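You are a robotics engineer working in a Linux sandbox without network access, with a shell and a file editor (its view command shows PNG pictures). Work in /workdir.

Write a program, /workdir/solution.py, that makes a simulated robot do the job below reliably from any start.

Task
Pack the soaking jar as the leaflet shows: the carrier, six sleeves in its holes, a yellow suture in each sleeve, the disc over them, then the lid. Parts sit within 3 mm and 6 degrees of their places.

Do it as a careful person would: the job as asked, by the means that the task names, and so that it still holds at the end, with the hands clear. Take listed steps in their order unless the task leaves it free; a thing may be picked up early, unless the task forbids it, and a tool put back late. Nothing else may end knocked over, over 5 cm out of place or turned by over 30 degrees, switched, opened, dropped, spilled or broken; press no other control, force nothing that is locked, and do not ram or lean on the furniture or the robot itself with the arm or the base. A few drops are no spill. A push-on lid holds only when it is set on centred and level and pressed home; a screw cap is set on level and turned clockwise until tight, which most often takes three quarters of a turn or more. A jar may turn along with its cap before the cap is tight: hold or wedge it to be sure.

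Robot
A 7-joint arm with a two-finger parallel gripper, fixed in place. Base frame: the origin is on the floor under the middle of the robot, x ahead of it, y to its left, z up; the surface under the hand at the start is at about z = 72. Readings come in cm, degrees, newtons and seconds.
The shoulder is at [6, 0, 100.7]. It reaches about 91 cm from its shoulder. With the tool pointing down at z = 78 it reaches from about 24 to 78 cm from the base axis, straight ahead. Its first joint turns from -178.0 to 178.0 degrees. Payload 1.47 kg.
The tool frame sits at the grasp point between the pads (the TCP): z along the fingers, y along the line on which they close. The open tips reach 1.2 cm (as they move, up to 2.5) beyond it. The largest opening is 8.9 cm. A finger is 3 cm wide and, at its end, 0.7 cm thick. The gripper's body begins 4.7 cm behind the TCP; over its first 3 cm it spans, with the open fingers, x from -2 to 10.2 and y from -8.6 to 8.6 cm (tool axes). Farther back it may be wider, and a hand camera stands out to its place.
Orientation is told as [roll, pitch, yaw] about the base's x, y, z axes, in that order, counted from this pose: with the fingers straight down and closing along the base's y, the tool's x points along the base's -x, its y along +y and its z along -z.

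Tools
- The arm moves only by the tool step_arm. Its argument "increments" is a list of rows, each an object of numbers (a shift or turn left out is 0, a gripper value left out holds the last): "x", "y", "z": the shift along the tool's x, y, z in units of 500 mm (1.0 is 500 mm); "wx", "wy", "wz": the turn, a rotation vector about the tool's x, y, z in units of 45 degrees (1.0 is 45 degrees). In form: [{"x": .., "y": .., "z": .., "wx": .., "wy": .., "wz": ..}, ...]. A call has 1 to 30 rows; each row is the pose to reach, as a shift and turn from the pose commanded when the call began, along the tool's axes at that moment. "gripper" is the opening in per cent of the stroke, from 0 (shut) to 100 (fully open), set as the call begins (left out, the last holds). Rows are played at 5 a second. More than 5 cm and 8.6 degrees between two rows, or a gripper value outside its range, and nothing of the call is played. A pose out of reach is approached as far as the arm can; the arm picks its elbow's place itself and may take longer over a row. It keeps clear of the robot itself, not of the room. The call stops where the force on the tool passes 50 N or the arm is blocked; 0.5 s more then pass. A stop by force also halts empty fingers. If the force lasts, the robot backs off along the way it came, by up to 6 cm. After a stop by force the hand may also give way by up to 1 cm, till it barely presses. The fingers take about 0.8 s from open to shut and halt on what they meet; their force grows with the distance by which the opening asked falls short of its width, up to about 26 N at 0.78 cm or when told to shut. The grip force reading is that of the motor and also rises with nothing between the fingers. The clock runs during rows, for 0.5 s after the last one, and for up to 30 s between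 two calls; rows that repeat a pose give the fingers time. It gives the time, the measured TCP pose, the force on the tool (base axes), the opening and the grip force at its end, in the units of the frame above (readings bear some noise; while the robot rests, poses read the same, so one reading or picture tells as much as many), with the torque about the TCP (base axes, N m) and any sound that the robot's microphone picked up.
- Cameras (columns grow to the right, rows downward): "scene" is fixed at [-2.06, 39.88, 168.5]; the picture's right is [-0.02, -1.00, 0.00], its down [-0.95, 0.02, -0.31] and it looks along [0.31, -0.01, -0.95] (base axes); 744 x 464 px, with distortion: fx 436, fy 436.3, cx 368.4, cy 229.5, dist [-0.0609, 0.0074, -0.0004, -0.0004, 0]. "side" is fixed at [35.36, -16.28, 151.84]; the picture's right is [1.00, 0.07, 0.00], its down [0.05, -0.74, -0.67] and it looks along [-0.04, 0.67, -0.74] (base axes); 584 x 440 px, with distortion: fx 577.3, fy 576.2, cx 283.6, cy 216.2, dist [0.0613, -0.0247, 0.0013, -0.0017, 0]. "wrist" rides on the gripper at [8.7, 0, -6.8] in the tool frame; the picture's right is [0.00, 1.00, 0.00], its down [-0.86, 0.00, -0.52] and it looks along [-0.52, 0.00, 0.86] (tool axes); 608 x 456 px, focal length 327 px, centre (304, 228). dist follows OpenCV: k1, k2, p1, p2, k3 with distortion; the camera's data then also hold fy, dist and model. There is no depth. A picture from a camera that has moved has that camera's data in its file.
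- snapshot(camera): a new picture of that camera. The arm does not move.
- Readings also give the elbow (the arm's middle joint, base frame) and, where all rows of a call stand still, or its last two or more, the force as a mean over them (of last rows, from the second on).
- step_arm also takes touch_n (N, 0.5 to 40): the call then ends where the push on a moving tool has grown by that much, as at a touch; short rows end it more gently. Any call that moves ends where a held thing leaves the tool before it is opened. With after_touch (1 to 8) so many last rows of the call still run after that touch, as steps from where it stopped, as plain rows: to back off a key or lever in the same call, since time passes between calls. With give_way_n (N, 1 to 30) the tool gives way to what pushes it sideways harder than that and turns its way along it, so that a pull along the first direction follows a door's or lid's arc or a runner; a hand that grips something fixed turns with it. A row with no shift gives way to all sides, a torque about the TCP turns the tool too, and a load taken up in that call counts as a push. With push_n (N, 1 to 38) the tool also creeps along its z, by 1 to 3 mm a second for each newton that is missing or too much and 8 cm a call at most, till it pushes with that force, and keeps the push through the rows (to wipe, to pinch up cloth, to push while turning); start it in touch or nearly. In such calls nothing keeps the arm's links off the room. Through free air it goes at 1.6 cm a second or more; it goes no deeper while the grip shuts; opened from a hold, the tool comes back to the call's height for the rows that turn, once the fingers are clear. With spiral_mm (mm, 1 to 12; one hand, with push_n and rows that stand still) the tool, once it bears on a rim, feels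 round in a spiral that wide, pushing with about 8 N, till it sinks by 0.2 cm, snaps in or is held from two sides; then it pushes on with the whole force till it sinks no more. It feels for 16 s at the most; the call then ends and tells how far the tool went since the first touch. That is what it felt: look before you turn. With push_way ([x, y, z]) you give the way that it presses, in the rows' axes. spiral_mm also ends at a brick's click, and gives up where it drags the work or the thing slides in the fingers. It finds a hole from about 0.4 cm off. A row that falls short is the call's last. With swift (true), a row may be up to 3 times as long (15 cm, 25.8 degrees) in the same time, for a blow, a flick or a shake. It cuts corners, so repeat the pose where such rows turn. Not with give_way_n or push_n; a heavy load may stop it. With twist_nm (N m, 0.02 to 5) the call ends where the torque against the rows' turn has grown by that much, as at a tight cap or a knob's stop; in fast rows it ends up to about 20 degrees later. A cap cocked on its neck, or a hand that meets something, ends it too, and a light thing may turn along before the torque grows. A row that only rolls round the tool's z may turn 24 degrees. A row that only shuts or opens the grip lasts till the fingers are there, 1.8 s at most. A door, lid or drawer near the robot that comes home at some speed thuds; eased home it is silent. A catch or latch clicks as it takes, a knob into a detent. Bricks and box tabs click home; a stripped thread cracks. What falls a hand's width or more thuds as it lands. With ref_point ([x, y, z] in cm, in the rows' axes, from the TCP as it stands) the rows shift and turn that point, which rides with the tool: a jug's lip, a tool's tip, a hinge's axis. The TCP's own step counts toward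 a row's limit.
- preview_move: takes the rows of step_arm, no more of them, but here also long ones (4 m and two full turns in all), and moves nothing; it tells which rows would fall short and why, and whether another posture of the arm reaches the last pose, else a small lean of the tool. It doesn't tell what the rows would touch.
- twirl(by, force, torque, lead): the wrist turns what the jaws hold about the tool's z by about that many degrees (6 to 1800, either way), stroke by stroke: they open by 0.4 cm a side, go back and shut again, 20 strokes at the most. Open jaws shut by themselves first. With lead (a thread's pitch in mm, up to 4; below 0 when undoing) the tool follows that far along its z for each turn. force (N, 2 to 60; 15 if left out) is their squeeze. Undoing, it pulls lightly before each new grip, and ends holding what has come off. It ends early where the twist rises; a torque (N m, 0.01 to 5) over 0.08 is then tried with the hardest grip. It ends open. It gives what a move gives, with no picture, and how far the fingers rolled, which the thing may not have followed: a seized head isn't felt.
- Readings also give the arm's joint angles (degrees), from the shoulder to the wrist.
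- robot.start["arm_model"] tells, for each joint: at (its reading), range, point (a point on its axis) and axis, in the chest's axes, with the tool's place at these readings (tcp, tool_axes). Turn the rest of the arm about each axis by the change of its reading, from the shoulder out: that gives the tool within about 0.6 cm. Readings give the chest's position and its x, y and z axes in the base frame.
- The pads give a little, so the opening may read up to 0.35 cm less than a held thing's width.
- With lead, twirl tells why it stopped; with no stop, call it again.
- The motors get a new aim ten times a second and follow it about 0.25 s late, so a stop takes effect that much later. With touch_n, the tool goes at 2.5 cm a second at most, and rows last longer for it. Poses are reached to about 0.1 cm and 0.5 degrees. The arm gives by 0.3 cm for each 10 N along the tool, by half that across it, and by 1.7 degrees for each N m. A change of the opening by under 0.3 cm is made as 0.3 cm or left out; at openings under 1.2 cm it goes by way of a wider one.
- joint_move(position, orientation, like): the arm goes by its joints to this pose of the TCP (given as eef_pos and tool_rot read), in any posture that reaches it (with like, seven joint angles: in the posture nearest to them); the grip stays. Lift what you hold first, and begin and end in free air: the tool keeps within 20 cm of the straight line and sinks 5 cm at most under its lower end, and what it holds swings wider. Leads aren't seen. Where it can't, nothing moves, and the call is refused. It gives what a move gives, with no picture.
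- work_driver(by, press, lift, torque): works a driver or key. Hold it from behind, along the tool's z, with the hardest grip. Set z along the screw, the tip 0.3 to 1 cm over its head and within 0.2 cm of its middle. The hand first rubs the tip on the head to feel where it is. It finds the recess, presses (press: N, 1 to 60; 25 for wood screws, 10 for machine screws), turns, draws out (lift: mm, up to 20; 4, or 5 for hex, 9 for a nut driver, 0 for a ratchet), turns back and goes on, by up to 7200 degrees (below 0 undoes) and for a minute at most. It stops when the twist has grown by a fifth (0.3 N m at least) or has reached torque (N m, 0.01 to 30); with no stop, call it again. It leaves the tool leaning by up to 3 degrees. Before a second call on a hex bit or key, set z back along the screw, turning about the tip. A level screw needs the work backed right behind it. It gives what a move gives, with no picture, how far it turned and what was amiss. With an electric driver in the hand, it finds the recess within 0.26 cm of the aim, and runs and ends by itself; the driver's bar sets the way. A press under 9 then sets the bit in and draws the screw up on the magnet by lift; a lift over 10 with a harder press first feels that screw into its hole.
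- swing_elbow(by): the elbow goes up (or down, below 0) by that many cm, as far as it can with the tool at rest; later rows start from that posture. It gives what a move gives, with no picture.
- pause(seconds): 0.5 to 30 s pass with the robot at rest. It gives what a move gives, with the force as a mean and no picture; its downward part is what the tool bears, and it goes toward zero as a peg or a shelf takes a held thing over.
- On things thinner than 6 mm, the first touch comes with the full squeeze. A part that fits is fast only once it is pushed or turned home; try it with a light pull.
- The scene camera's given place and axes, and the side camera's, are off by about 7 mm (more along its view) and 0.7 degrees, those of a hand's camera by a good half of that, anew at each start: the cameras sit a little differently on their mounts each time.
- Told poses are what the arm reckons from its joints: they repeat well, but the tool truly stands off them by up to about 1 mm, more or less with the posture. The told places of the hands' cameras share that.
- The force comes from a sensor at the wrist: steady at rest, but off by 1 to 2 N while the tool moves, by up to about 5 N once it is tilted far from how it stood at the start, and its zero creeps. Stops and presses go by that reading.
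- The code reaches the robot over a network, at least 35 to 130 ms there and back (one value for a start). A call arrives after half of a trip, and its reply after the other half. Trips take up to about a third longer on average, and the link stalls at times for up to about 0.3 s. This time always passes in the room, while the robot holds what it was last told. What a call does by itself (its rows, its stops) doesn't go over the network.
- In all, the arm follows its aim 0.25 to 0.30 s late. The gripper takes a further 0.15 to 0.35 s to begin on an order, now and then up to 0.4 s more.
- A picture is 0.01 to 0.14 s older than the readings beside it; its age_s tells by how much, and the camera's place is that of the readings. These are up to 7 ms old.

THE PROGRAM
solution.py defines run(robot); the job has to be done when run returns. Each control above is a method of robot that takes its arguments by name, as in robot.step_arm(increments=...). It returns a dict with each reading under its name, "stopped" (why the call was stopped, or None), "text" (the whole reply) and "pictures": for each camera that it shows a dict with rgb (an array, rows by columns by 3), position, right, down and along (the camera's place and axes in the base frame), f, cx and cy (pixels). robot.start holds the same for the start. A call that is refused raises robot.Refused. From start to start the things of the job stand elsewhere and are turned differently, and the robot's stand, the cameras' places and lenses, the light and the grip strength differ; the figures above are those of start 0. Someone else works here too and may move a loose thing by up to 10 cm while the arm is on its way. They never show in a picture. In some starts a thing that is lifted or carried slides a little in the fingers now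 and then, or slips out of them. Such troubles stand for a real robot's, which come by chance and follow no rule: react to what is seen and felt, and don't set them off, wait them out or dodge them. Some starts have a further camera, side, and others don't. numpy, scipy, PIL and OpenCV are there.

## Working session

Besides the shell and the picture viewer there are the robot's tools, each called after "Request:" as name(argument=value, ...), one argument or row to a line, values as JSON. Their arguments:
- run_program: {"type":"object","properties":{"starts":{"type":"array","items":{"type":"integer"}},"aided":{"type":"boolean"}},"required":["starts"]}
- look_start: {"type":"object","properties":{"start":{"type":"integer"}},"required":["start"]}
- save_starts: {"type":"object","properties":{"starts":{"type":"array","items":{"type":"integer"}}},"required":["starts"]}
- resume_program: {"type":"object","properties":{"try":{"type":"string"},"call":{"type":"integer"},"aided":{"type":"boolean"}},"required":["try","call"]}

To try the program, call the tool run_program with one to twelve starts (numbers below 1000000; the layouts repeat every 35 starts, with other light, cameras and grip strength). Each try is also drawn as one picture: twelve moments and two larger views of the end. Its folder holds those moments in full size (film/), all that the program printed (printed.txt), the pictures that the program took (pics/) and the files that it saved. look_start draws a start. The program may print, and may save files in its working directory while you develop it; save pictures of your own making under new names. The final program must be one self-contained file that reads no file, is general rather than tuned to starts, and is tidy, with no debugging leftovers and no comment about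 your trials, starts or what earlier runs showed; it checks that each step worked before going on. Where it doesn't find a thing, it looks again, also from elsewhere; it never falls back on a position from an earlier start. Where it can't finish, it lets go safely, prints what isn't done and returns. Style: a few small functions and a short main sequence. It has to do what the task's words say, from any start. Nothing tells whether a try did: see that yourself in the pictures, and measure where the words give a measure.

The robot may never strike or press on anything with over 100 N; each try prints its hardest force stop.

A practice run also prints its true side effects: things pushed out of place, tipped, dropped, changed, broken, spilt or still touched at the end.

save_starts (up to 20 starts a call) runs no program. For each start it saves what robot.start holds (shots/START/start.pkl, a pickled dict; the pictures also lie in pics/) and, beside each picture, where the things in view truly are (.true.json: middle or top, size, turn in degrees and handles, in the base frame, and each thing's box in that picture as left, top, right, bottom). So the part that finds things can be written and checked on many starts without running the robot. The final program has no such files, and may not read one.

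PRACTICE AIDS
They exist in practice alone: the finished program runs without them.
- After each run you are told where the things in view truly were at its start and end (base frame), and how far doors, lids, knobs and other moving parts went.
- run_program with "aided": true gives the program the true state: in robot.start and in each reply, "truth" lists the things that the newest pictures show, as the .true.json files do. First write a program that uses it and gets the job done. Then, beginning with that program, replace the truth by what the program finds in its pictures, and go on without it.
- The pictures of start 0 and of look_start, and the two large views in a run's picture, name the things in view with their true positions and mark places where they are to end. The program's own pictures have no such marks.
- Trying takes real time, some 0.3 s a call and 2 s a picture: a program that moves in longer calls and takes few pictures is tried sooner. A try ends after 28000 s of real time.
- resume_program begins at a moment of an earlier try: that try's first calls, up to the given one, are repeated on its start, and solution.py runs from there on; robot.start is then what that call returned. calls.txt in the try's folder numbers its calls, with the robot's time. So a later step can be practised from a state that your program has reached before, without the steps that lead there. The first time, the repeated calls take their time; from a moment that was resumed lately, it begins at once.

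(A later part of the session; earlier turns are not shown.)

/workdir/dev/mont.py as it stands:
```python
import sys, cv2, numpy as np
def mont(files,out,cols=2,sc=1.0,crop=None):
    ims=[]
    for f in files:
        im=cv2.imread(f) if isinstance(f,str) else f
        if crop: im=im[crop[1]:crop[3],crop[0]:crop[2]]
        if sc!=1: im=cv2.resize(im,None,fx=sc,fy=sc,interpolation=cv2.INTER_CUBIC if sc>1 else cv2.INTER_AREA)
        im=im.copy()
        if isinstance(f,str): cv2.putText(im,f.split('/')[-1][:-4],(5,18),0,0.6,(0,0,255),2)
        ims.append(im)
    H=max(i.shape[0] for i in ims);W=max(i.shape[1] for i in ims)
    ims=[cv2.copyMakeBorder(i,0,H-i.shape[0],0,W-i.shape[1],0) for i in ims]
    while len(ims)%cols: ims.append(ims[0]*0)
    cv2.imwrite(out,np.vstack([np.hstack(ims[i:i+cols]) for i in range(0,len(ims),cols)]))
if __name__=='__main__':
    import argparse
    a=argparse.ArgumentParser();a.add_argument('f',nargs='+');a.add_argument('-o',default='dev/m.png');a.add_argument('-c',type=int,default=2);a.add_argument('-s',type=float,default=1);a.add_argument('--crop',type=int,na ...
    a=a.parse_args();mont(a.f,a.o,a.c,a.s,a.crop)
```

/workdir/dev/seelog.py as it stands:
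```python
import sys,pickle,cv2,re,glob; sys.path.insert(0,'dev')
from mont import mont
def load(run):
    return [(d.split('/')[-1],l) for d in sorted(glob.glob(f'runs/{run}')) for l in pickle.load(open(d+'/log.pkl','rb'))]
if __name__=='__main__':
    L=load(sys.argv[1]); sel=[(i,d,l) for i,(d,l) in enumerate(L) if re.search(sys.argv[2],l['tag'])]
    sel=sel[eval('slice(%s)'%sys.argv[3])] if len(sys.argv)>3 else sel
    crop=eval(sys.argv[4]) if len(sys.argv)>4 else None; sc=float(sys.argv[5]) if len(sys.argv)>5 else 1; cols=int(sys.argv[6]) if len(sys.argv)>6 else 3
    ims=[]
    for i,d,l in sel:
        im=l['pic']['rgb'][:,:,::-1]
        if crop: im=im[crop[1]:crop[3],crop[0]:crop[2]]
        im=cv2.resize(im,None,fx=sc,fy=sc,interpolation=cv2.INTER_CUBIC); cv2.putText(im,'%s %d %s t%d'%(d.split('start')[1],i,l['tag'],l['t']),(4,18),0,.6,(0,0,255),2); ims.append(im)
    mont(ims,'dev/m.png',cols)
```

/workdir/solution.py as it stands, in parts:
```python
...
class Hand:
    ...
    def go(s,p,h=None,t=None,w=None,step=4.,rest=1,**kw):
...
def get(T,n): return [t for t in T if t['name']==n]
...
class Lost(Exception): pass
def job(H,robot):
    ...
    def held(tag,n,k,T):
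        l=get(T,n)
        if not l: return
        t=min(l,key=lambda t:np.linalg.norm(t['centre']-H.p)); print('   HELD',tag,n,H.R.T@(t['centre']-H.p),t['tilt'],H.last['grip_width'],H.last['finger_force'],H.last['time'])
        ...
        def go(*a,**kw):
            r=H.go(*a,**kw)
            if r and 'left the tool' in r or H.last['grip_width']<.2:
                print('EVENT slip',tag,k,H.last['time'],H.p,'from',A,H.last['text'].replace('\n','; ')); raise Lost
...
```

```bash
cd /workdir && cat > dev/core.py <<'E'
"""Packs the soaking jar: carrier, six sleeves, six sutures, disc, lid.

Everything is found with the wrist camera, by matching the circular edges of the parts.
Lengths are in cm and angles in degrees. The place of a part is the middle of its foot.
The hand's attitude is a heading (where its camera side points) and a lean (toward that side).
"""
from collections import namedtuple

import cv2
import numpy as np
from scipy.optimize import least_squares, minimize
from scipy.spatial.transform import Rotation as Rot

TABLE = 72.0
UP = np.array([0, 0, 1.0])
SHOULDER = np.array([6, 0, 100.7])
STROKE = 8.88
PINCH = np.array([-1.1, 0, 2.45])    # tool frame: the corner of the pads that takes a part
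CAMERA = np.array([8.7, 0, -6.8])    # tool frame

# A circular edge, or six of them on an orbit. Sign: +1 darker inside, -1 brighter inside, 0 either.
Ring = namedtuple('Ring', 'radius height sign channel orbit phase', defaults=('grey', 0, 0))
# rings: how it looks, clear: the least match that counts, held: how it looks in the hand,
# body: (radius, height) circles of its outline, rest: its foot above the table before packing,
# grip: the height on it where it is taken, width: its thickness there.
Part = namedtuple('Part', 'name rings clear held body rest grip width')

HOLES = Ring(0.38, 3.25, 1, orbit=2.9)
JAR = Part('jar', (Ring(5.25, 0.05, 0), Ring(5.28, 7.95, 0), Ring(5.0, 0.6, 0), Ring(5.0, 7.95, 0)), 0.35,
           (), ((5.3, 4), (5.3, 6), (5.3, 8), (5.0, 8)), 0, 0, 0)
CARRIER = Part('carrier', (Ring(4.67, 3.4, -1), HOLES), 0.45, (Ring(4.67, 3.4, -1), HOLES),
               ((4.7, 0), (4.7, 3.4)) + tuple((0.4, z) for z in np.arange(7, 11.1, 0.5)), 0, 8.6, 0.8)
SLEEVE = Part('sleeve', (Ring(0.46, 5.8, -1), Ring(0.3, 5.8, 1), Ring(0.42, 2.2, 1, 'blue')), 0.35,
              (Ring(0.28, 0.1, -1),), ((0.45, 4.2), (0.45, 5), (0.45, 5.8)), 0.6, 4.9, 0.85)
SUTURE = Part('suture', tuple(Ring(0.22, z, -1, 'yellow') for z in (4.2, 2.8, 5.6)), 0.25,
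              (Ring(0.15, 0.2, -1, 'yellow'),), ((0.4, 4.6), (0.4, 5.4), (0.4, 6.2)), 0.6, 4.9, 0.45)
DISC = Part('disc', (Ring(0.42, 1.6, 1), Ring(1.08, 1.55, 0), Ring(3.8, 0.2, 0),
                     Ring(0.19, 0.2, 0, orbit=3.1, phase=30), Ring(0.19, 0.2, 0, orbit=1.9)), 0.4,
            (Ring(3.8, 0.2, 0), Ring(0.19, 0.2, 0, orbit=3.1, phase=30)), ((3.8, 0.2), (1.1, 1.6)), 0, 0.7, 2.2)
LID = Part('lid', (Ring(1.21, 6.8, 1), Ring(5.5, 1.0, 0), Ring(4.6, 1.85, 0)), 0.55,
           (Ring(5.5, 1.0, 0), Ring(4.6, 1.85, 0)), ((5.5, 1), (4, 3.5), (1.2, 5.5), (1.2, 7)), 0, 5.6, 2.4)
PARTS = (CARRIER, LID, DISC, JAR, SLEEVE, SUTURE)
JAR_FLOOR = 0.6

Sighting = namedtuple('Sighting', 'clarity place yaw')


class Trouble(Exception):
    """A step that could not be done."""


# ---------------------------------------------------------------- geometry

def unit(angle):
    angle = np.radians(angle)
    return np.stack([np.cos(angle), np.sin(angle), 0 * angle], -1)


def apart(a, b):
    """Horizontal distance."""
    return np.linalg.norm((a - b)[..., :2], axis=-1)


def level(point, z):
    return np.array([point[0], point[1], z])


def bearing(point):
    return np.degrees(np.arctan2(point[1] - SHOULDER[1], point[0] - SHOULDER[0]))


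def unwind(heading, point):
    """The same heading, within half a turn of the arm's direction at that point."""
    return bearing(point) + (heading - bearing(point) + 180) % 360 - 180


def attitude(heading, lean):
    """The tool's axes as columns."""
    cos, sin = np.cos(np.radians(lean)), np.sin(np.radians(lean))
    x, z = cos * unit(heading) + sin * UP, sin * unit(heading) - cos * UP
    return np.c_[x, np.cross(z, x), z]


def outline(part, place):
    return np.vstack([place + height * UP + radius * unit(np.arange(0, 360, 45 if radius < 1 else 6))
                      for radius, height in part.body])


def spare_reach(pinch, axes):
    x, y, z = (SHOULDER - pinch) @ axes + PINCH
    return 64.9 - np.hypot(np.hypot(x, y) - 7.6, z + 24.7)


def clearance(pinch, axes, opening, obstacles):
    """The least distance from the fingers, palm, camera and wrist to the obstacle points."""
    x, y, z = ((obstacles - pinch) @ axes + PINCH).T
    thickness = 0.7 + 0.45 * np.clip(2.5 - z, 0, 9)
    boxes = np.array([[abs(x) - 1.5, (abs(y) - opening / 2 - thickness) * 0.9, z - 2.5],
                      [abs(x) - 2.7, abs(y) - 6, z + 4.7],
                      [abs(x - 6) - 4.5, abs(y) - 1.7, z + 4.7],
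                      [abs(x) - 6, abs(y) - 5, z + 7.5]])
    return (np.linalg.norm(np.maximum(boxes, 0), axis=1) + np.minimum(boxes.max(1), 0)).min()


def viewpoint(target, axes, height, angle):
    """Where the pinch goes, at that height, to see the target at that angle from the tool's z."""
    ray = axes @ [-np.sin(np.radians(angle)), 0, np.cos(np.radians(angle))]
    point = target - axes @ (CAMERA - PINCH)
    return point + ray * (height - point[2]) / ray[2]


# ---------------------------------------------------------------- vision

class View:
    """A picture of the wrist camera in which rings can be matched."""

    def __init__(self, picture, mount):
        self.told = np.array(picture['position']), np.c_[picture['right'], picture['down'], picture['along']]
        self.focal, self.middle = picture['f'], np.array([picture['cx'], picture['cy']])
        self.remount(mount)
        rgb = cv2.GaussianBlur(picture['rgb'].astype(np.float32), (0, 0), 0.7)
        red, green, blue = cv2.split(rgb * np.float32(110 / np.median(rgb[:len(rgb) // 2], axis=(0, 1))))
        self.channels = dict(grey=(red + green + blue) / 3, blue=np.maximum(blue - (red + green) / 2 - 15, 0),
                             yellow=np.maximum(np.minimum(red, green) - blue - 12, 0))

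    def remount(self, mount):
        """Corrects the camera's told pose by a shift and a turn along its own axes."""
        origin, axes = self.told
        self.origin = origin + axes @ mount[:3]
        self.axes = axes @ Rot.from_rotvec(mount[3:], degrees=True).as_matrix()

    def project(self, points):
        local = (points - self.origin) @ self.axes
        return local[..., :2] / local[..., 2:] * self.focal + self.middle

    def hide(self, points):
        """Leaves out of all matches what lies behind these points' hull."""
        for channel in self.channels.values():
            cv2.fillConvexPoly(channel, cv2.convexHull(self.project(points).astype(np.int32)), np.nan)

    def sample(self, channel, places, offsets):
        """The picture's value at each place plus each offset."""
        a = np.float32((places - self.origin) @ self.axes).T[:, :, None]
        b = np.float32(offsets @ self.axes).T[:, None]
        scale = np.float32(self.focal) / (a[2] + b[2])
        u, v = ((a[i] + b[i]) * scale + np.float32(self.middle[i]) for i in (0, 1))
        return cv2.remap(self.channels[channel], u, v, cv2.INTER_LINEAR, borderValue=np.nan)

    def steps(self, ring, places, yaw, gap, count, skew=0):
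        """Brightness steps across a ring (along it, with a skew of 90), in twelve arcs of count probes."""
        turn = (np.arange(12 * count) + 0.5) * 30 / count
        angle = turn * 6 if ring.orbit else turn
        edge = ring.orbit * unit(yaw + ring.phase + turn // 60 * 60) + ring.radius * unit(angle) + ring.height * UP
        outer, inner = (self.sample(ring.channel, places, edge + side * unit(angle + skew)) for side in (gap, -gap))
        return (outer - inner).reshape(-1, 12, count)

    def strength(self, ring, *probes):
        """Peaks sharply where the ring lies on an edge."""
        arcs = self.steps(ring, *probes).mean(2)
        return np.nan_to_num(np.arcsinh((arcs * ring.sign if ring.sign else abs(arcs)) / 2)).mean(1)

    def clarity(self, ring, *probes):
        """Near 1 where the whole ring shows, however faintly; near 0 on anything else."""
        across, along = self.steps(ring, *probes), self.steps(ring, *probes, 90)
        energy = (across ** 2 + along ** 2).mean(2) + 2
        across, along = across.mean(2), along.mean(2)
        return np.nan_to_num((across * (abs(across) * ring.sign if ring.sign else across) - along ** 2) / energy).mean(1)

    def refine(self, rings, place, free_height=False):
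        """The best match near a place."""
        ray = (place - self.origin) / (place - self.origin)[2]
        shifted = lambda pose: place + [pose[0], pose[1], 0] + (3 * pose[3] * ray if free_height else 0)
        cost = lambda pose, gap: -sum(self.strength(ring, shifted(pose)[None], 20 * pose[2], gap, 8)[0] for ring in rings)
        pose = min((np.array([0, 0, yaw / 20, 0]) for yaw in range(0, 60, 3)), key=lambda pose: cost(pose, 0.15))
        for gap in (0.15, 0.8 * np.linalg.norm(place - self.origin) / self.focal):
            simplex = pose + gap * np.eye(5, 4, -1)
            pose = minimize(cost, pose, gap, 'Nelder-Mead', options=dict(initial_simplex=simplex, xatol=0.005, fatol=0.01)).x
        shown = [self.clarity(ring, shifted(pose)[None], 20 * pose[2], gap, 8)[0] for ring in rings]
        return Sighting((np.mean(shown) + min(shown)) / 2, shifted(pose), 20 * pose[2])

    def search(self, rings, near, span, most=3, free_height=False):
        """The best matches within span of a place and at its height, the clearest first."""
        steps = np.arange(-span, span + 0.01, min(0.2, span / 10))
        places = near + np.stack(np.broadcast_arrays(steps[:, None], steps, 0), -1).reshape(-1, 3)
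        rough = np.zeros(len(places))
        for ring in (ring for ring in rings if not ring.orbit):
            batches = np.array_split(places, 1 + len(places) // 1000)
            rough += np.concatenate([self.clarity(ring, batch, 0, 0.16, 3) for batch in batches])
            best = np.argsort(-rough)[:max(1000, len(places) // 8)]
            places, rough = places[best], rough[best]
        found = []
        while len(places) and len(found) < most:
            found.append(self.refine(rings, places[0], free_height))
            places = places[apart(places, places[0]) > 1.5]
        return sorted(found, key=lambda sighting: -sighting.clarity)


def hole_place(carrier, hole):
    return carrier.place + HOLES.orbit * unit(carrier.yaw + 60 * hole)


def fit_mount(mount, shots):
    """The camera's error on its mount, from (view, sighting) pairs of the carrier at rest."""
    last = shots[-1][1]
    marks = []
    for view, seen in shots:
        for hole in range(6):
            place = hole_place(seen, hole + round((last.yaw - seen.yaw) / 60))
            found = view.refine([HOLES._replace(orbit=0)], place)
            if found.clarity > 0.7:
                marks.append((view, hole, view.project(found.place + HOLES.height * UP)))

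    def misses(guess):
        for view, _ in shots:
            view.remount(guess[:6])
        carrier = Sighting(1, level(guess[6:], TABLE + HOLES.height), guess[8])
        return np.r_[np.ravel([view.project(hole_place(carrier, hole)) - pixel for view, hole, pixel in marks]), guess[:6] / 2]

    fit = least_squares(misses, np.r_[mount, last.place[:2], last.yaw], loss='soft_l1', f_scale=0.5)
    return fit.x[:6], np.median(abs(fit.fun)) if len(marks) > 20 else np.inf


# ---------------------------------------------------------------- the arm

class Hand:
    """Moves the tip: the pinch, or the foot of the part that is held."""

    def __init__(self, robot):
        self.robot, self.tip, self.mount = robot, PINCH, np.zeros(6)
        self.read(robot.start)

    def read(self, reply):
        self.tcp, self.opening = np.array(reply['eef_pos'], float), reply['grip_width']
        self.axes = Rot.from_euler('xyz', reply['tool_rot'], degrees=True).as_matrix() @ np.diag([-1, 1, -1])
        self.heading = unwind(np.degrees(np.arctan2(self.axes[1, 0], self.axes[0, 0])), self.tcp)
        self.lean = np.degrees(np.arcsin(self.axes[2, 0]))
        return reply.get('stopped')

    @property
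    def at(self):
        return self.tcp + self.axes @ self.tip

    def row(self, point, heading, lean):
        axes = attitude(heading, lean)
        shift = (point - axes @ self.tip - self.tcp) @ self.axes / 50
        turn = Rot.from_matrix(self.axes.T @ axes).as_rotvec(degrees=True) / 45
        return dict(zip(('x', 'y', 'z', 'wx', 'wy', 'wz'), map(float, np.r_[shift, turn])))

    def move(self, point, heading, lean, step=3.5, **options):
        """Goes there in a straight line; returns why it was stopped, if it was."""
        start, end = np.r_[self.at, self.heading, self.lean], np.r_[point, unwind(heading, point), lean]
        count = 1 + int(max(np.linalg.norm(point - self.at) / step, np.linalg.norm((end - start)[3:]) / 7))
        if count > 24:
            half = (start + end) / 2
            return self.move(half[:3], *half[3:], step, **options) or self.move(point, heading, lean, step, **options)
        rows = [self.row(pose[:3], *pose[3:]) for pose in np.linspace(start, end, count + 1)[1:]]
        return self.read(self.robot.step_arm(increments=rows + rows[-1:] * 2, **options))

    def settle(self, point, heading, lean, **options):
        """Like move, but corrects what is left."""
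        for _ in range(3):
            stopped = self.move(point, heading, lean, **options)
            if stopped or apart(self.at, point) < 0.05:
                return stopped

    def rise(self, height):
        return height > self.at[2] + 0.3 and self.move(level(self.at, height), self.heading, self.lean, step=2)

    def grip(self, opening):
        self.read(self.robot.step_arm(increments=[dict(x=0.0)], gripper=100 * opening / STROKE))

    def look(self):
        view = View(self.robot.snapshot(camera='wrist')['pictures']['wrist'], self.mount)
        end = 2.6 - 1.3 * (self.opening / STROKE) ** 2
        for side in (1, -1):
            finger = np.array([[x, side * (self.opening / 2 + y), z] for x in (-1.6, 1.6)
                               for y, z in ((0, end), (0.9, end), (0, -3), (2.5, -3))])
            view.hide(self.tcp + finger @ self.axes.T)
        return view


# ---------------------------------------------------------------- the job

class Bench:
    """What is known of the things on the table, and the steps of the job."""

    def __init__(self, robot):
        self.hand = Hand(robot)
        scene = robot.start['pictures']['scene']
        origin, along = np.array(scene['position']), np.array(scene['along'])
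        self.middle = bearing(origin + along * (TABLE - origin[2]) / along[2])
        self.loose = {part: [] for part in PARTS}    # sightings of what stands on the table
        self.carrier = None                          # its sighting, once it is in the jar

    def obstacles(self, but=None):
        things = [(part, seen) for part in PARTS for seen in self.loose[part] if seen is not but]
        things += [(CARRIER, self.carrier)] if self.carrier else []
        return np.vstack([outline(part, seen.place) for part, seen in things] + [level(SHOULDER, TABLE)])

    def safe_height(self):
        return TABLE + (12.8 if self.carrier or self.loose[CARRIER] else 9.5)

    def note(self, part, sightings):
        """Adds those sightings that are clear and do not lie inside another thing."""
        for seen in sightings:
            others = [(other, known) for other in PARTS[:PARTS.index(part) + 1] for known in self.loose[other]]
            room = lambda other: part.body[0][0] + other.body[0][0] + (1.2 if other is part else -0.5)
            if seen.clarity > part.clear and all(apart(seen.place, known.place) > room(other) for other, known in others):
                self.loose[part].append(seen)

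    def survey(self, parts):
        """Looks over the table from high up, further round while something is missing."""
        self.hand.rise(max(self.safe_height(), TABLE + 20))
        views = []
        for turns in ((-22, 0, 22), (11, -11), (-44, 44)):
            for turn in turns:
                self.hand.move(level(SHOULDER + 56 * unit(self.middle + turn), TABLE + 28), self.middle + turn, 31, gripper=100)
                views.append(self.hand.look())
            for part in parts:
                pins = part in (SLEEVE, SUTURE)
                found = [seen for view in views[-len(turns):]
                         for seen in view.search(part.rings, level(view.origin, TABLE + part.rest), 32, 8 if pins else 3)]
                self.loose[part] = []
                self.note(part, sorted(found, key=lambda seen: -seen.clarity))
                del self.loose[part][6 if pins else 1:]
            parts = [part for part in parts if not self.loose[part]]
            if not parts:
                return
        raise Trouble('cannot find the ' + parts[0].name)

    def view(self, target, heading, lean, angle=20, **options):
        """A close picture of a place, from just above all that stands on the table."""
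        hand, axes = self.hand, attitude(heading, lean)
        hand.rise(self.safe_height())
        hang = axes @ (hand.tip - PINCH)
        hand.move(viewpoint(target, axes, self.safe_height() - hang[2], angle) + hang, heading, lean, **options)
        return hand.look()

    def calibrate(self):
        """Measures how the camera sits on the hand, from pictures of the carrier from all sides."""
        for _ in range(3):
            self.survey([CARRIER])
            seen, shots = self.loose[CARRIER][0], []
            for turn, lean, angle in ((-135, 6, 25), (-70, 18, 36), (0, 6, 12), (0, 36, 36), (70, 18, 12), (135, 6, 36)):
                heading = bearing(seen.place) + turn
                view = self.view(seen.place + 3 * UP, heading, lean, angle)
                seen = view.search(CARRIER.rings, seen.place, 12)[0]
                if seen.clarity < CARRIER.clear:
                    break
                shots.append((view, seen))
            else:
                mount, miss = fit_mount(self.hand.mount, shots)
                trace('mount', mount, miss)
                if miss < 0.6:
                    self.hand.mount = mount
                    return
        raise Trouble('cannot calibrate the camera')

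    def aim(self, pinch, lean, openings, obstacles, top):
        """The heading with most room to work at a place, and a mark for it."""
        obstacles = np.vstack([obstacles[apart(obstacles, pinch) < 16], level(pinch, 0)])

        def mark(turn):
            axes = attitude(bearing(pinch) + turn, lean)
            poses = pinch, level(pinch, top), viewpoint(level(pinch, TABLE + 4), axes, top, 15)
            reach = min(spare_reach(pose, axes) for pose in poses)
            return min(0.5, reach - 0.5, clearance(pinch, axes, max(openings), obstacles)) - abs(turn) / 1500

        best, turn = max((mark(turn), turn) for turn in range(-140, 141, 5))
        return best, bearing(pinch) + turn

    def plan(self, part, seen, goal):
        """The lean for a carry, and the heading to take the part with."""
        top = self.safe_height() + part.grip
        plans = []
        for lean in range(15, 43, 3):
            take, heading = self.aim(seen.place + part.grip * UP, lean, [part.width + 1.2], self.obstacles(seen), top)
            put, _ = self.aim(goal + part.grip * UP, lean, [part.width + 0.6], self.put_obstacles(part, seen), top)
            plans.append((min(take, put) - abs(lean - 21) / 120, heading, lean))
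        trace('plan', np.array(max(plans)))
        return max(plans)[1:]

    def put_obstacles(self, part, seen=None):
        obstacles = self.obstacles(seen)
        return obstacles if part in (SLEEVE, SUTURE) else obstacles[apart(obstacles, self.loose[JAR][0].place) > 6]

    def take(self, part, goal):
        """Finds a part, looks at it closely and lifts it. Returns the hand's lean, or None if that failed."""
        hand = self.hand
        if not self.loose[part]:
            self.survey([part])
        expected = min(self.loose[part], key=lambda seen: apart(seen.place, goal))
        heading, lean = self.plan(part, expected, goal)
        view = self.view(expected.place + part.grip * UP / 2, heading, lean, gripper=100 * (part.width + 1.2) / STROKE)
        pins = part in (SLEEVE, SUTURE)
        self.loose[part] = []
        self.note(part, view.search(part.rings, expected.place, 12, 8 if pins else 3))
        del self.loose[part][6 if pins else 1:]
        seen = min(self.loose[part], key=lambda seen: apart(seen.place, expected.place), default=None)
        trace('take', part.name, seen, len(self.loose[part]))
        if not seen or apart(seen.place, expected.place) > 1:
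            return None
        pinch = seen.place + part.grip * UP
        hand.move(level(pinch, hand.at[2]), heading, lean)
        stopped = hand.move(pinch + 2 * UP, heading, lean, touch_n=6) or hand.settle(pinch, heading, lean, touch_n=6)
        if not stopped:
            hand.grip(0)
        trace('gripped', part.name, stopped, hand.opening, hand.at - pinch)
        self.loose[part] = [other for other in self.loose[part] if other is not seen]
        if stopped or abs(hand.opening - part.width) > 0.25:
            hand.grip(part.width + 1.2)
            self.loose[part] = []
            return None
        hand.tip = (seen.place - hand.tcp) @ hand.axes * [1, 0, 1]
        hand.rise(self.safe_height())
        return lean

    def measure_held(self, part, view):
        """Finds where the foot of the held part is, as it may have slid in the fingers."""
        hand, pin = self.hand, part in (SLEEVE, SUTURE)
        seen = view.search(part.held, hand.at, 0.7, 1, free_height=not pin)[0]
        trace('held', part.name, seen, (seen.place - hand.at) @ attitude(hand.heading, 0), hand.opening)
        if seen.clarity > 0.2 and np.linalg.norm(seen.place - hand.at) < 1.2 and not (pin and hand.lean > 34):
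            hand.tip = (seen.place - hand.tcp) @ hand.axes
        view.hide(np.vstack([outline(part, hand.at), hand.at]))

    def find_jar(self, view):
        """Finds the jar, or the carrier in it, near where it was. Tells whether it is still there."""
        old = self.carrier or self.loose[JAR][0]
        part = CARRIER if self.carrier else JAR
        seen = view.search(part.rings, old.place, 1.5, 1)[0]
        trace('jar', seen, seen.place - old.place)
        if seen.clarity < 0.3:
            raise Trouble('jar lost')
        if self.carrier:
            self.carrier = seen._replace(yaw=old.yaw + (seen.yaw - old.yaw + 30) % 60 - 30)
        else:
            self.loose[JAR] = [seen]
        return True

    def goal(self, part, hole):
        """Where a part's foot is let go."""
        base = hole_place(self.carrier, hole) if part in (SLEEVE, SUTURE) else (self.carrier if part is DISC else self.loose[JAR][0]).place
        return level(base, TABLE + SEATS[part][1])

    def put(self, part, hole, lean):
        """Brings the held part to its seat and lets go. Tells whether it went in."""
        hand, pin = self.hand, part in (SLEEVE, SUTURE)
        mouth, depth = SEATS[part]
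        for attempt in range(4):
            goal = self.goal(part, hole)
            _, heading = self.aim(goal + part.grip * UP, lean, [part.width + 0.6], self.put_obstacles(part), self.safe_height() + part.grip)
            view = self.view(level(self.loose[JAR][0].place, TABLE + 4), heading, lean, 20 if pin else 11)
            if hand.opening < part.width - 0.3:
                trace('EVENT lost', part.name)
                return False
            self.measure_held(part, view)
            self.find_jar(view)
            goal = self.goal(part, hole)
            hand.move(level(goal, hand.at[2]), heading, lean)
            stopped = hand.settle(level(goal, TABLE + mouth + 0.9), heading, lean, touch_n=4)
            trace('above', part.name, stopped, hand.at - goal, goal)
            stopped = stopped or hand.move(goal - (0 if pin else 1) * UP, heading, lean, step=0.4, touch_n=3)
            trace('down', part.name, bool(stopped), hand.at - goal, hand.opening)
            if hand.opening < part.width - 0.3:
                trace('EVENT lost', part.name)
                return False
            if hand.at[2] < goal[2] + 0.45:
                if part is LID:
                    hand.move(goal - UP, heading, lean, step=0.3, touch_n=8)
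                hand.grip(max(1.25, part.width + 0.6))
                return True
            trace('EVENT blocked', part.name)
        raise Trouble('the %s does not go in' % part.name)

    def pack(self, part, hole=0):
        hand = self.hand
        for _ in range(5):
            lean = self.take(part, self.goal(part, hole))
            done = lean and self.put(part, hole, lean)
            hand.tip = PINCH
            if done:
                if part is CARRIER:
                    self.carrier = Sighting(1, self.goal(part, 0), 0)
                view = self.view(level(self.loose[JAR][0].place, TABLE + 4), hand.heading, hand.lean)
                trace('done', part.name, hole)
                if part not in (DISC, LID):
                    self.find_jar(view)
                return
            if lean:
                self.loose[part] = []
        raise Trouble('cannot bring the %s to its place' % part.name)


# Above the table: where a part's foot first meets its seat, and where it is let go.
SEATS = {CARRIER: (8, 0.6), SLEEVE: (4, 3.1), SUTURE: (6.9, 4.5), DISC: (11.6, 8), LID: (8, 7.2)}


def run(robot):
    bench = Bench(robot)
    try:
        bench.calibrate()
        bench.survey(PARTS)
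        bench.pack(CARRIER)
        for part in (SLEEVE, SUTURE):
            for hole in range(6):
                bench.pack(part, hole)
        bench.pack(DISC)
        bench.pack(LID)
    except Trouble as trouble:
        print('Not done:', trouble)
    bench.hand.rise(TABLE + 22)
E
cat > dev/harness.py <<'E'


# ---- DEV HARNESS (logs only)
import pickle as _pk, sys as _sys, time as _time, traceback as _tb
np.set_printoptions(precision=2, suppress=True, linewidth=200)
_LOG, _ST = [], {}
_N = dict(carrier='suture carrier', jar='glass soaking jar', disc='hold-down disc', lid='domed lid', sleeve='needle sleeve', suture='suture hank')
def _f(a):
    if isinstance(a, Sighting): return '<%.2f %s %.1f>' % (a.clarity, a.place, a.yaw)
    if isinstance(a, (float, np.floating)): return '%.2f' % a
    return str(a)[:150]
def trace(*a):
    line = '%6.1f #%d c%d ' % (_ST.get('t', 0), len(_LOG) - 1, _ST.get('n', 0)) + ' '.join(map(_f, a))
    if _LOG: _LOG[-1]['notes'].append(a); _LOG[-1]['tag'] += ' ' + ' '.join(x for x in a[:2] if isinstance(x, str))
    _ST['out'].write(line + '\n')
    if str(a[0]).startswith('EVENT'): print(line)
class _Robot:
    def __init__(s, r): s.r = r; s.start = r.start; s.Refused = r.Refused
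    def __getattr__(s, n):
        def call(**k):
            rep = getattr(s.r, n)(**k); _ST['n'] = _ST.get('n', 0) + 1; _ST['t'] = rep.get('time', _ST.get('t', 0))
            if n == 'snapshot':
                h = _ST['hand']
                _LOG.append(dict(tag='', notes=[], pic=dict(rep['pictures'][k['camera']]), truth=rep.get('truth'), p=h.tcp, R=h.axes, w=h.opening, h=h.heading, t=h.lean, tip=h.tip, mount=h.mount, time=_ST['t']))
            elif rep.get('stopped') and 'as much as was asked' not in rep['stopped']: trace('EVENT stop', rep['stopped'][:70], rep['eef_pos'], rep['ft_force'])
            if n != 'snapshot' and 'sound' in rep['text']: trace('EVENT', [l for l in rep['text'].split('\n') if 'sound' in l])
            return rep
        return call
_init, _run = Hand.__init__, run
def _hi(s, r): _ST['hand'] = s; _init(s, r)
Hand.__init__ = _hi
def run(robot):
    _LOG.clear(); _ST.clear(); _ST['out'] = open('out.txt', 'w', buffering=1); t0 = _time.time()
    try: _run(_Robot(robot))
    except Exception: print(_tb.format_exc()[-900:])
    finally:
        for l in _LOG: l['notes'] = [tuple(tuple(x) if isinstance(x, tuple) else x for x in a) for a in l['notes']]
        _pk.dump(_LOG, open('log.pkl', 'wb')); print('real %.0f s, %d pictures' % (_time.time() - t0, len(_LOG)))
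E
cat > dev/build.sh <<'E'
cd /workdir && cat dev/core.py dev/harness.py > solution.py && python3 -c "import solution"
E
sh dev/build.sh
```

```text
(no output)
```

Request:
run_program(
  starts=[0],
  aided=true,
)

```text
start 0: the program ran to its end; ended at 705 s after 387 calls; force stops 0; side effects: none; picture: runs/009_start0/film.png
truly, at the start (base frame, cm): suture carrier middle [28.2, 44.8, 77.5], turned -58.0 degrees; needle sleeve middle [8.3, 59.2, 75.5], turned -44.0 degrees; needle sleeve middle [10.4, 57.1, 75.5], turned -44.0 degrees; needle sleeve middle [12.6, 55.1, 75.5], turned -44.0 degrees; needle sleeve middle [14.8, 53.0, 75.5], turned -44.0 degrees; needle sleeve middle [16.9, 50.9, 75.5], turned -44.0 degrees; needle sleeve middle [19.1, 48.8, 75.5], turned -44.0 degrees; suture hank middle [31.7, 33.2, 75.7], turned -45.0 degrees; suture hank middle [33.8, 31.1, 75.7], turned -45.0 degrees; suture hank middle [35.9, 29.0, 75.7], turned -45.0 degrees; suture hank middle [38.0, 26.8, 75.7], turned -45.0 degrees; suture hank middle [40.1, 24.7, 75.7], turned -45.0 degrees; suture hank middle [42.2, 22.6, 75.7], turned -45.0 degrees; hold-down disc middle [34.5, 67.2, 72.8], turned -73.0 degrees; glass soaking jar middle [42.6, 54.7, 76.0], turned 119.0 degrees; domed lid middle [52.0, 30.4, 75.5], turned -34.0 degrees
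truly, at the end (base frame, cm): suture carrier middle [42.6, 54.8, 78.1], turned -65.0 degrees; needle sleeve middle [43.9, 52.1, 76.0], turned -178.0 degrees; needle sleeve middle [39.7, 55.0, 76.0], turned 93.0 degrees; needle sleeve middle [41.4, 57.4, 76.0], turned 40.0 degrees; needle sleeve middle [44.3, 57.1, 76.0], turned 3.0 degrees; needle sleeve middle [40.9, 52.3, 76.0], turned -42.0 degrees; needle sleeve middle [45.5, 54.5, 76.0], turned -42.0 degrees; suture hank middle [45.5, 54.5, 76.5], turned -95.0 degrees; suture hank middle [44.3, 57.2, 76.5], turned -24.0 degrees; suture hank middle [41.4, 57.4, 76.5], turned -48.0 degrees; suture hank middle [39.7, 55.0, 76.4], turned 47.0 degrees; suture hank middle [40.9, 52.3, 76.4], turned -18.0 degrees; suture hank middle [38.7, 35.8, 72.2], turned -134.0 degrees; hold-down disc middle [34.5, 67.2, 72.8], turned -73.0 degrees; glass soaking jar middle [42.6, 54.7, 76.0], turned 119.0 degrees; domed lid middle [52.0, 30.4, 75.5], turned -34.0 degrees
 340.4 #41 c183 EVENT stop stopped in row 5: the held thing left the tool; the commanded pose is  [33.76, 31.24, 88.18] [0.1, 0.3, -0.1]
 344.1 #42 c186 EVENT lost suture
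 477.4 #56 c264 EVENT blocked suture
 527.6 #64 c296 EVENT stop stopped in row 6: the held thing left the tool; the commanded pose is  [39.65, 39.9, 92.43] [0.4, 0.4, -0.5]
 527.6 #65 c297 EVENT lost suture
Not done: cannot bring the suture to its place
real 843 s, 98 pictures
```

```bash
cd /workdir && cut -c1-150 runs/009_start0/out.txt | grep -v -E "plan|done" | awk 'NR<32 || NR>44' | head -120
```

```text
  34.5 #8 c18 mount [ 0.01 -0.36 -0.08 -0.2  -0.02  0.11] 0.11
  62.2 #12 c27 take carrier <0.98 [28.18 44.79 72.  ] 2.5> 1
  68.9 #12 c31 gripped carrier None 0.80 [ 0.02  0.01 -0.02]
  72.4 #13 c34 held carrier <0.30 [36.89 46.14 81.31] 54.2> [0.13 0.01 0.14] 0.80
  72.4 #13 c34 jar <0.77 [42.56 54.7  72.  ] -2.2> [-0.08 -0.02  0.  ]
  77.7 #13 c38 above carrier None [-0.03  0.03  8.37] [42.56 54.7  72.6 ]
  83.0 #13 c39 down carrier True [ 0.03  0.07 -0.11] 0.80
  86.9 #14 c43 jar <0.98 [42.53 54.66 72.6 ] 55.1> [-0.03 -0.04  0.  ]
  89.9 #15 c45 take sleeve <0.40 [19.04 48.79 72.6 ] -0.9> 6
  98.2 #15 c49 gripped sleeve None 0.88 [-0.04 -0.02 -0.01]
 102.8 #16 c52 held sleeve <0.97 [36.44 53.23 84.72] -0.6> [-0.02  0.01  0.  ] 0.88
 102.8 #16 c52 jar <0.97 [42.54 54.64 72.6 ] 55.1> [ 0.01 -0.02  0.  ]
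 108.6 #16 c54 above sleeve None [-0.03 -0.03  1.77] [45.43 54.39 75.1 ]
 110.6 #16 c55 down sleeve False [ 0.02  0.02 -0.02] 0.88
 114.8 #17 c59 jar <0.92 [42.53 54.66 72.6 ] 55.1> [-0.    0.02  0.  ]
 117.7 #18 c61 take sleeve <0.70 [14.77 52.94 72.6 ] 0.8> 4
 119.7 #19 c63 take sleeve <0.75 [16.91 50.87 72.6 ] -0.1> 4
 123.6 #20 c65 take sleeve <0.72 [14.74 52.9  72.6 ] -1.1> 4
 128.1 #21 c67 take sleeve <0.43 [14.72 52.9  72.6 ] -1.6> 5
 138.8 #21 c73 gripped sleeve None 0.88 [-0.05 -0.06  0.03]
 143.7 #22 c76 held sleeve <0.97 [39.03 49.53 84.85] -0.4> [-0.04 -0.09  0.  ] 0.88
 143.7 #22 c76 jar <0.90 [42.54 54.65 72.6 ] 55.2> [ 0.   -0.01  0.  ]
 149.5 #22 c78 above sleeve None [ 0.02 -0.    1.82] [44.19 57.03 75.1 ]
 151.5 #22 c79 down sleeve False [-0.04 -0.03  0.07] 0.88
 156.3 #23 c83 jar <0.86 [42.53 54.63 72.6 ] 55.2> [-0.   -0.02  0.  ]
 159.1 #24 c85 take sleeve <0.77 [12.6  54.93 72.6 ] 2.3> 3
 163.2 #25 c87 take sleeve <0.40 [12.56 55.   72.6 ] -0.8> 4
 174.0 #25 c93 gripped sleeve None 0.88 [-0.03 -0.01 -0.01]
 179.9 #26 c96 held sleeve <0.96 [43.42 48.55 84.66] -0.5> [-0.01 -0.05  0.  ] 0.88
 179.9 #26 c96 jar <0.84 [42.54 54.66 72.6 ] 55.5> [0.   0.02 0.  ]
 186.9 #26 c99 above sleeve None [-0.01  0.01  1.76] [41.29 57.28 75.1 ]
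 246.5 #33 c131 jar <0.83 [42.55 54.64 72.6 ] 54.0> [0.01 0.01 0.  ]
 254.7 #33 c135 above sleeve None [ 0.04 -0.03  1.84] [40.85 52.3  75.1 ]
 256.6 #33 c136 down sleeve False [ 0.01  0.02 -0.05] 0.84
 261.2 #34 c140 jar <0.83 [42.52 54.67 72.6 ] 56.4> [-0.03  0.02  0.  ]
 264.3 #35 c142 take sleeve <0.56 [ 8.23 59.1  72.6 ] -0.7> 1
 272.9 #35 c146 gripped sleeve None 0.88 [-0.02  0.01 -0.  ]
 280.6 #36 c149 held sleeve <0.99 [38.19 58.97 84.98] -0.7> [0.1  0.11 0.  ] 0.88
 280.6 #36 c149 jar <0.72 [42.56 54.64 72.6 ] 55.3> [ 0.04 -0.03  0.  ]
 286.5 #36 c151 above sleeve None [-0.03  0.01  1.78] [43.8  52.02 75.1 ]
 288.5 #36 c152 down sleeve False [ 0.   -0.02 -0.  ] 0.88
 292.8 #37 c156 jar <0.70 [42.56 54.66 72.6 ] 55.0> [0.   0.01 0.  ]
 298.2 #38 c158 take suture <0.97 [31.58 33.2  72.6 ] 0.0> 3
 307.5 #38 c163 gripped suture None 0.44 [-0.01  0.03 -0.11]
 312.4 #39 c166 held suture <0.44 [36.99 51.08 84.8 ] -1.7> [-0.3  -0.01  0.  ] 0.44
 312.4 #39 c166 jar <0.49 [42.55 54.66 72.6 ] 54.7> [-0.01  0.01  0.  ]
 319.4 #39 c170 above suture None [-0.03 -0.06  3.21] [45.44 54.4  76.5 ]
 322.2 #39 c171 down suture False [0.02 0.02 0.05] 0.44
 326.4 #40 c175 jar <0.46 [42.55 54.61 72.6 ] 54.1> [-0.   -0.06  0.  ]
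 329.6 #41 c177 take suture <0.99 [33.68 31.05 72.6 ] -0.9> 4
 338.9 #41 c182 gripped suture None 0.44 [-0.02  0.04 -0.04]
 340.4 #41 c183 EVENT stop stopped in row 5: the held thing left the tool; the commanded pose is  [33.76, 31.24, 88.18] [0.1, 0.3, -0.1]
 344.1 #42 c186 EVENT lost suture
 358.4 #46 c195 take suture <0.94 [33.98 31.34 72.6 ] 1.1> 5
 368.6 #46 c201 gripped suture None 0.44 [-0.09  0.05 -0.  ]
 373.7 #47 c204 held suture <0.49 [38.66 49.09 84.75] -0.1> [-0.56 -0.01  0.  ] 0.44
 373.7 #47 c204 jar <0.45 [42.52 54.69 72.6 ] 57.3> [-0.04  0.08  0.  ]
 380.7 #47 c208 above suture None [0.02 0.03 3.26] [44.09 57.13 76.5 ]
 383.4 #47 c209 down suture False [ 0.04 -0.04  0.01] 0.44
 387.8 #48 c213 jar <0.45 [42.52 54.68 72.6 ] 58.3> [ 0.   -0.01  0.  ]
 390.8 #49 c215 take suture <0.98 [35.87 29.05 72.6 ] -1.8> 3
 400.9 #49 c221 gripped suture None 0.44 [-0.1   0.08 -0.08]
 405.5 #50 c224 held suture <0.44 [41.12 48.26 84.85] 1.9> [-0.23 -0.07  0.  ] 0.44
 405.5 #50 c224 jar <0.46 [42.52 54.64 72.6 ] 54.0> [-0.   -0.03  0.  ]
 410.2 #50 c226 above suture None [-0.03 -0.03  3.28] [41.34 57.29 76.5 ]
 413.0 #50 c227 down suture False [-0.03 -0.01  0.01] 0.44
 417.1 #51 c231 jar <0.46 [42.47 54.69 72.6 ] 56.4> [-0.05  0.04  0.  ]
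 420.0 #52 c233 take suture <0.99 [37.98 26.93 72.6 ] -2.6> 2
 429.1 #52 c238 gripped suture None 0.48 [ 0.03  0.01 -0.  ]
 435.6 #53 c241 held suture <0.47 [47.49 50.32 84.83] 1.0> [-0.23 -0.01  0.  ] 0.44
 435.6 #53 c241 jar <0.51 [42.54 54.7  72.6 ] 57.1> [0.07 0.01 0.  ]
 441.5 #53 c244 above suture None [ 0.02 -0.01  3.29] [39.64 54.84 76.5 ]
 444.2 #53 c245 down suture False [0.01 0.03 0.04] 0.44
 448.3 #54 c249 jar <0.44 [42.56 54.66 72.6 ] 53.6> [ 0.02 -0.04  0.  ]
 453.6 #55 c251 take suture <0.39 [39.67 24.25 72.6 ] 2.1> 1
 464.3 #55 c257 gripped suture None 0.44 [-0.01  0.01 -0.01]
 469.1 #56 c260 held suture <0.33 [35.8  44.92 85.07] 2.1> [ 0.1  -0.03  0.  ] 0.44
 469.1 #56 c260 jar <0.58 [42.62 55.68 72.6 ] 53.1> [0.06 1.03 0.  ]
 474.9 #56 c263 above suture None [-0.01 -0.02  3.27] [40.88 53.36 76.5 ]
 477.4 #56 c264 down suture True [0.11 0.09 0.67] 0.44
 477.4 #56 c264 EVENT blocked suture
 480.7 #57 c267 held suture <0.74 [36.09 44.64 84.78] -0.1> [ 0.16 -0.01  0.  ] 0.44
 480.7 #57 c267 jar <0.75 [42.54 54.68 72.6 ] 56.4> [-0.07 -1.01  0.  ]
 487.7 #57 c271 above suture None [ 0.01 -0.01  3.22] [40.94 52.26 76.5 ]
 490.5 #57 c272 down suture False [-0.01  0.03  0.07] 0.44
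 494.5 #58 c276 jar <0.74 [42.54 54.65 72.6 ] 54.1> [-0.   -0.02  0.  ]
 514.4 #64 c289 take suture <0.93 [41.91 22.07 72.6 ] -0.7> 1
 523.6 #64 c294 gripped suture None 0.44 [-0.03  0.03  0.01]
 527.6 #64 c296 EVENT stop stopped in row 6: the held thing left the tool; the commanded pose is  [39.65, 39.9, 92.43] [0.4, 0.4, -0.5]
 527.6 #65 c297 EVENT lost suture
 561.6 #73 c314 take suture <0.28 [65.32 14.29 72.6 ] -4.1> 1
 569.6 #73 c318 gripped suture None 0.00 [ 0.03 -0.04 -0.  ]
 605.7 #81 c336 take suture <0.29 [65.32 14.36 72.6 ] -0.5> 1
 615.0 #81 c341 gripped suture None 0.00 [-0.02  0.    0.02]
 650.4 #89 c359 take suture <0.31 [65.32 14.28 72.6 ] -2.8> 1
 658.6 #89 c363 gripped suture None 0.00 [-0.03  0.03  0.07]
 693.1 #97 c381 take suture <0.30 [65.34 14.34 72.6 ] -0.8> 1
 701.3 #97 c385 gripped suture None 0.00 [0.04 0.01 0.03]
```

```bash
cd /workdir && python3 dev/seelog.py '009_start0' 'held|done' 8,28 '(184,50,424,330)' 1.25 6
```

```text
(no output)
```

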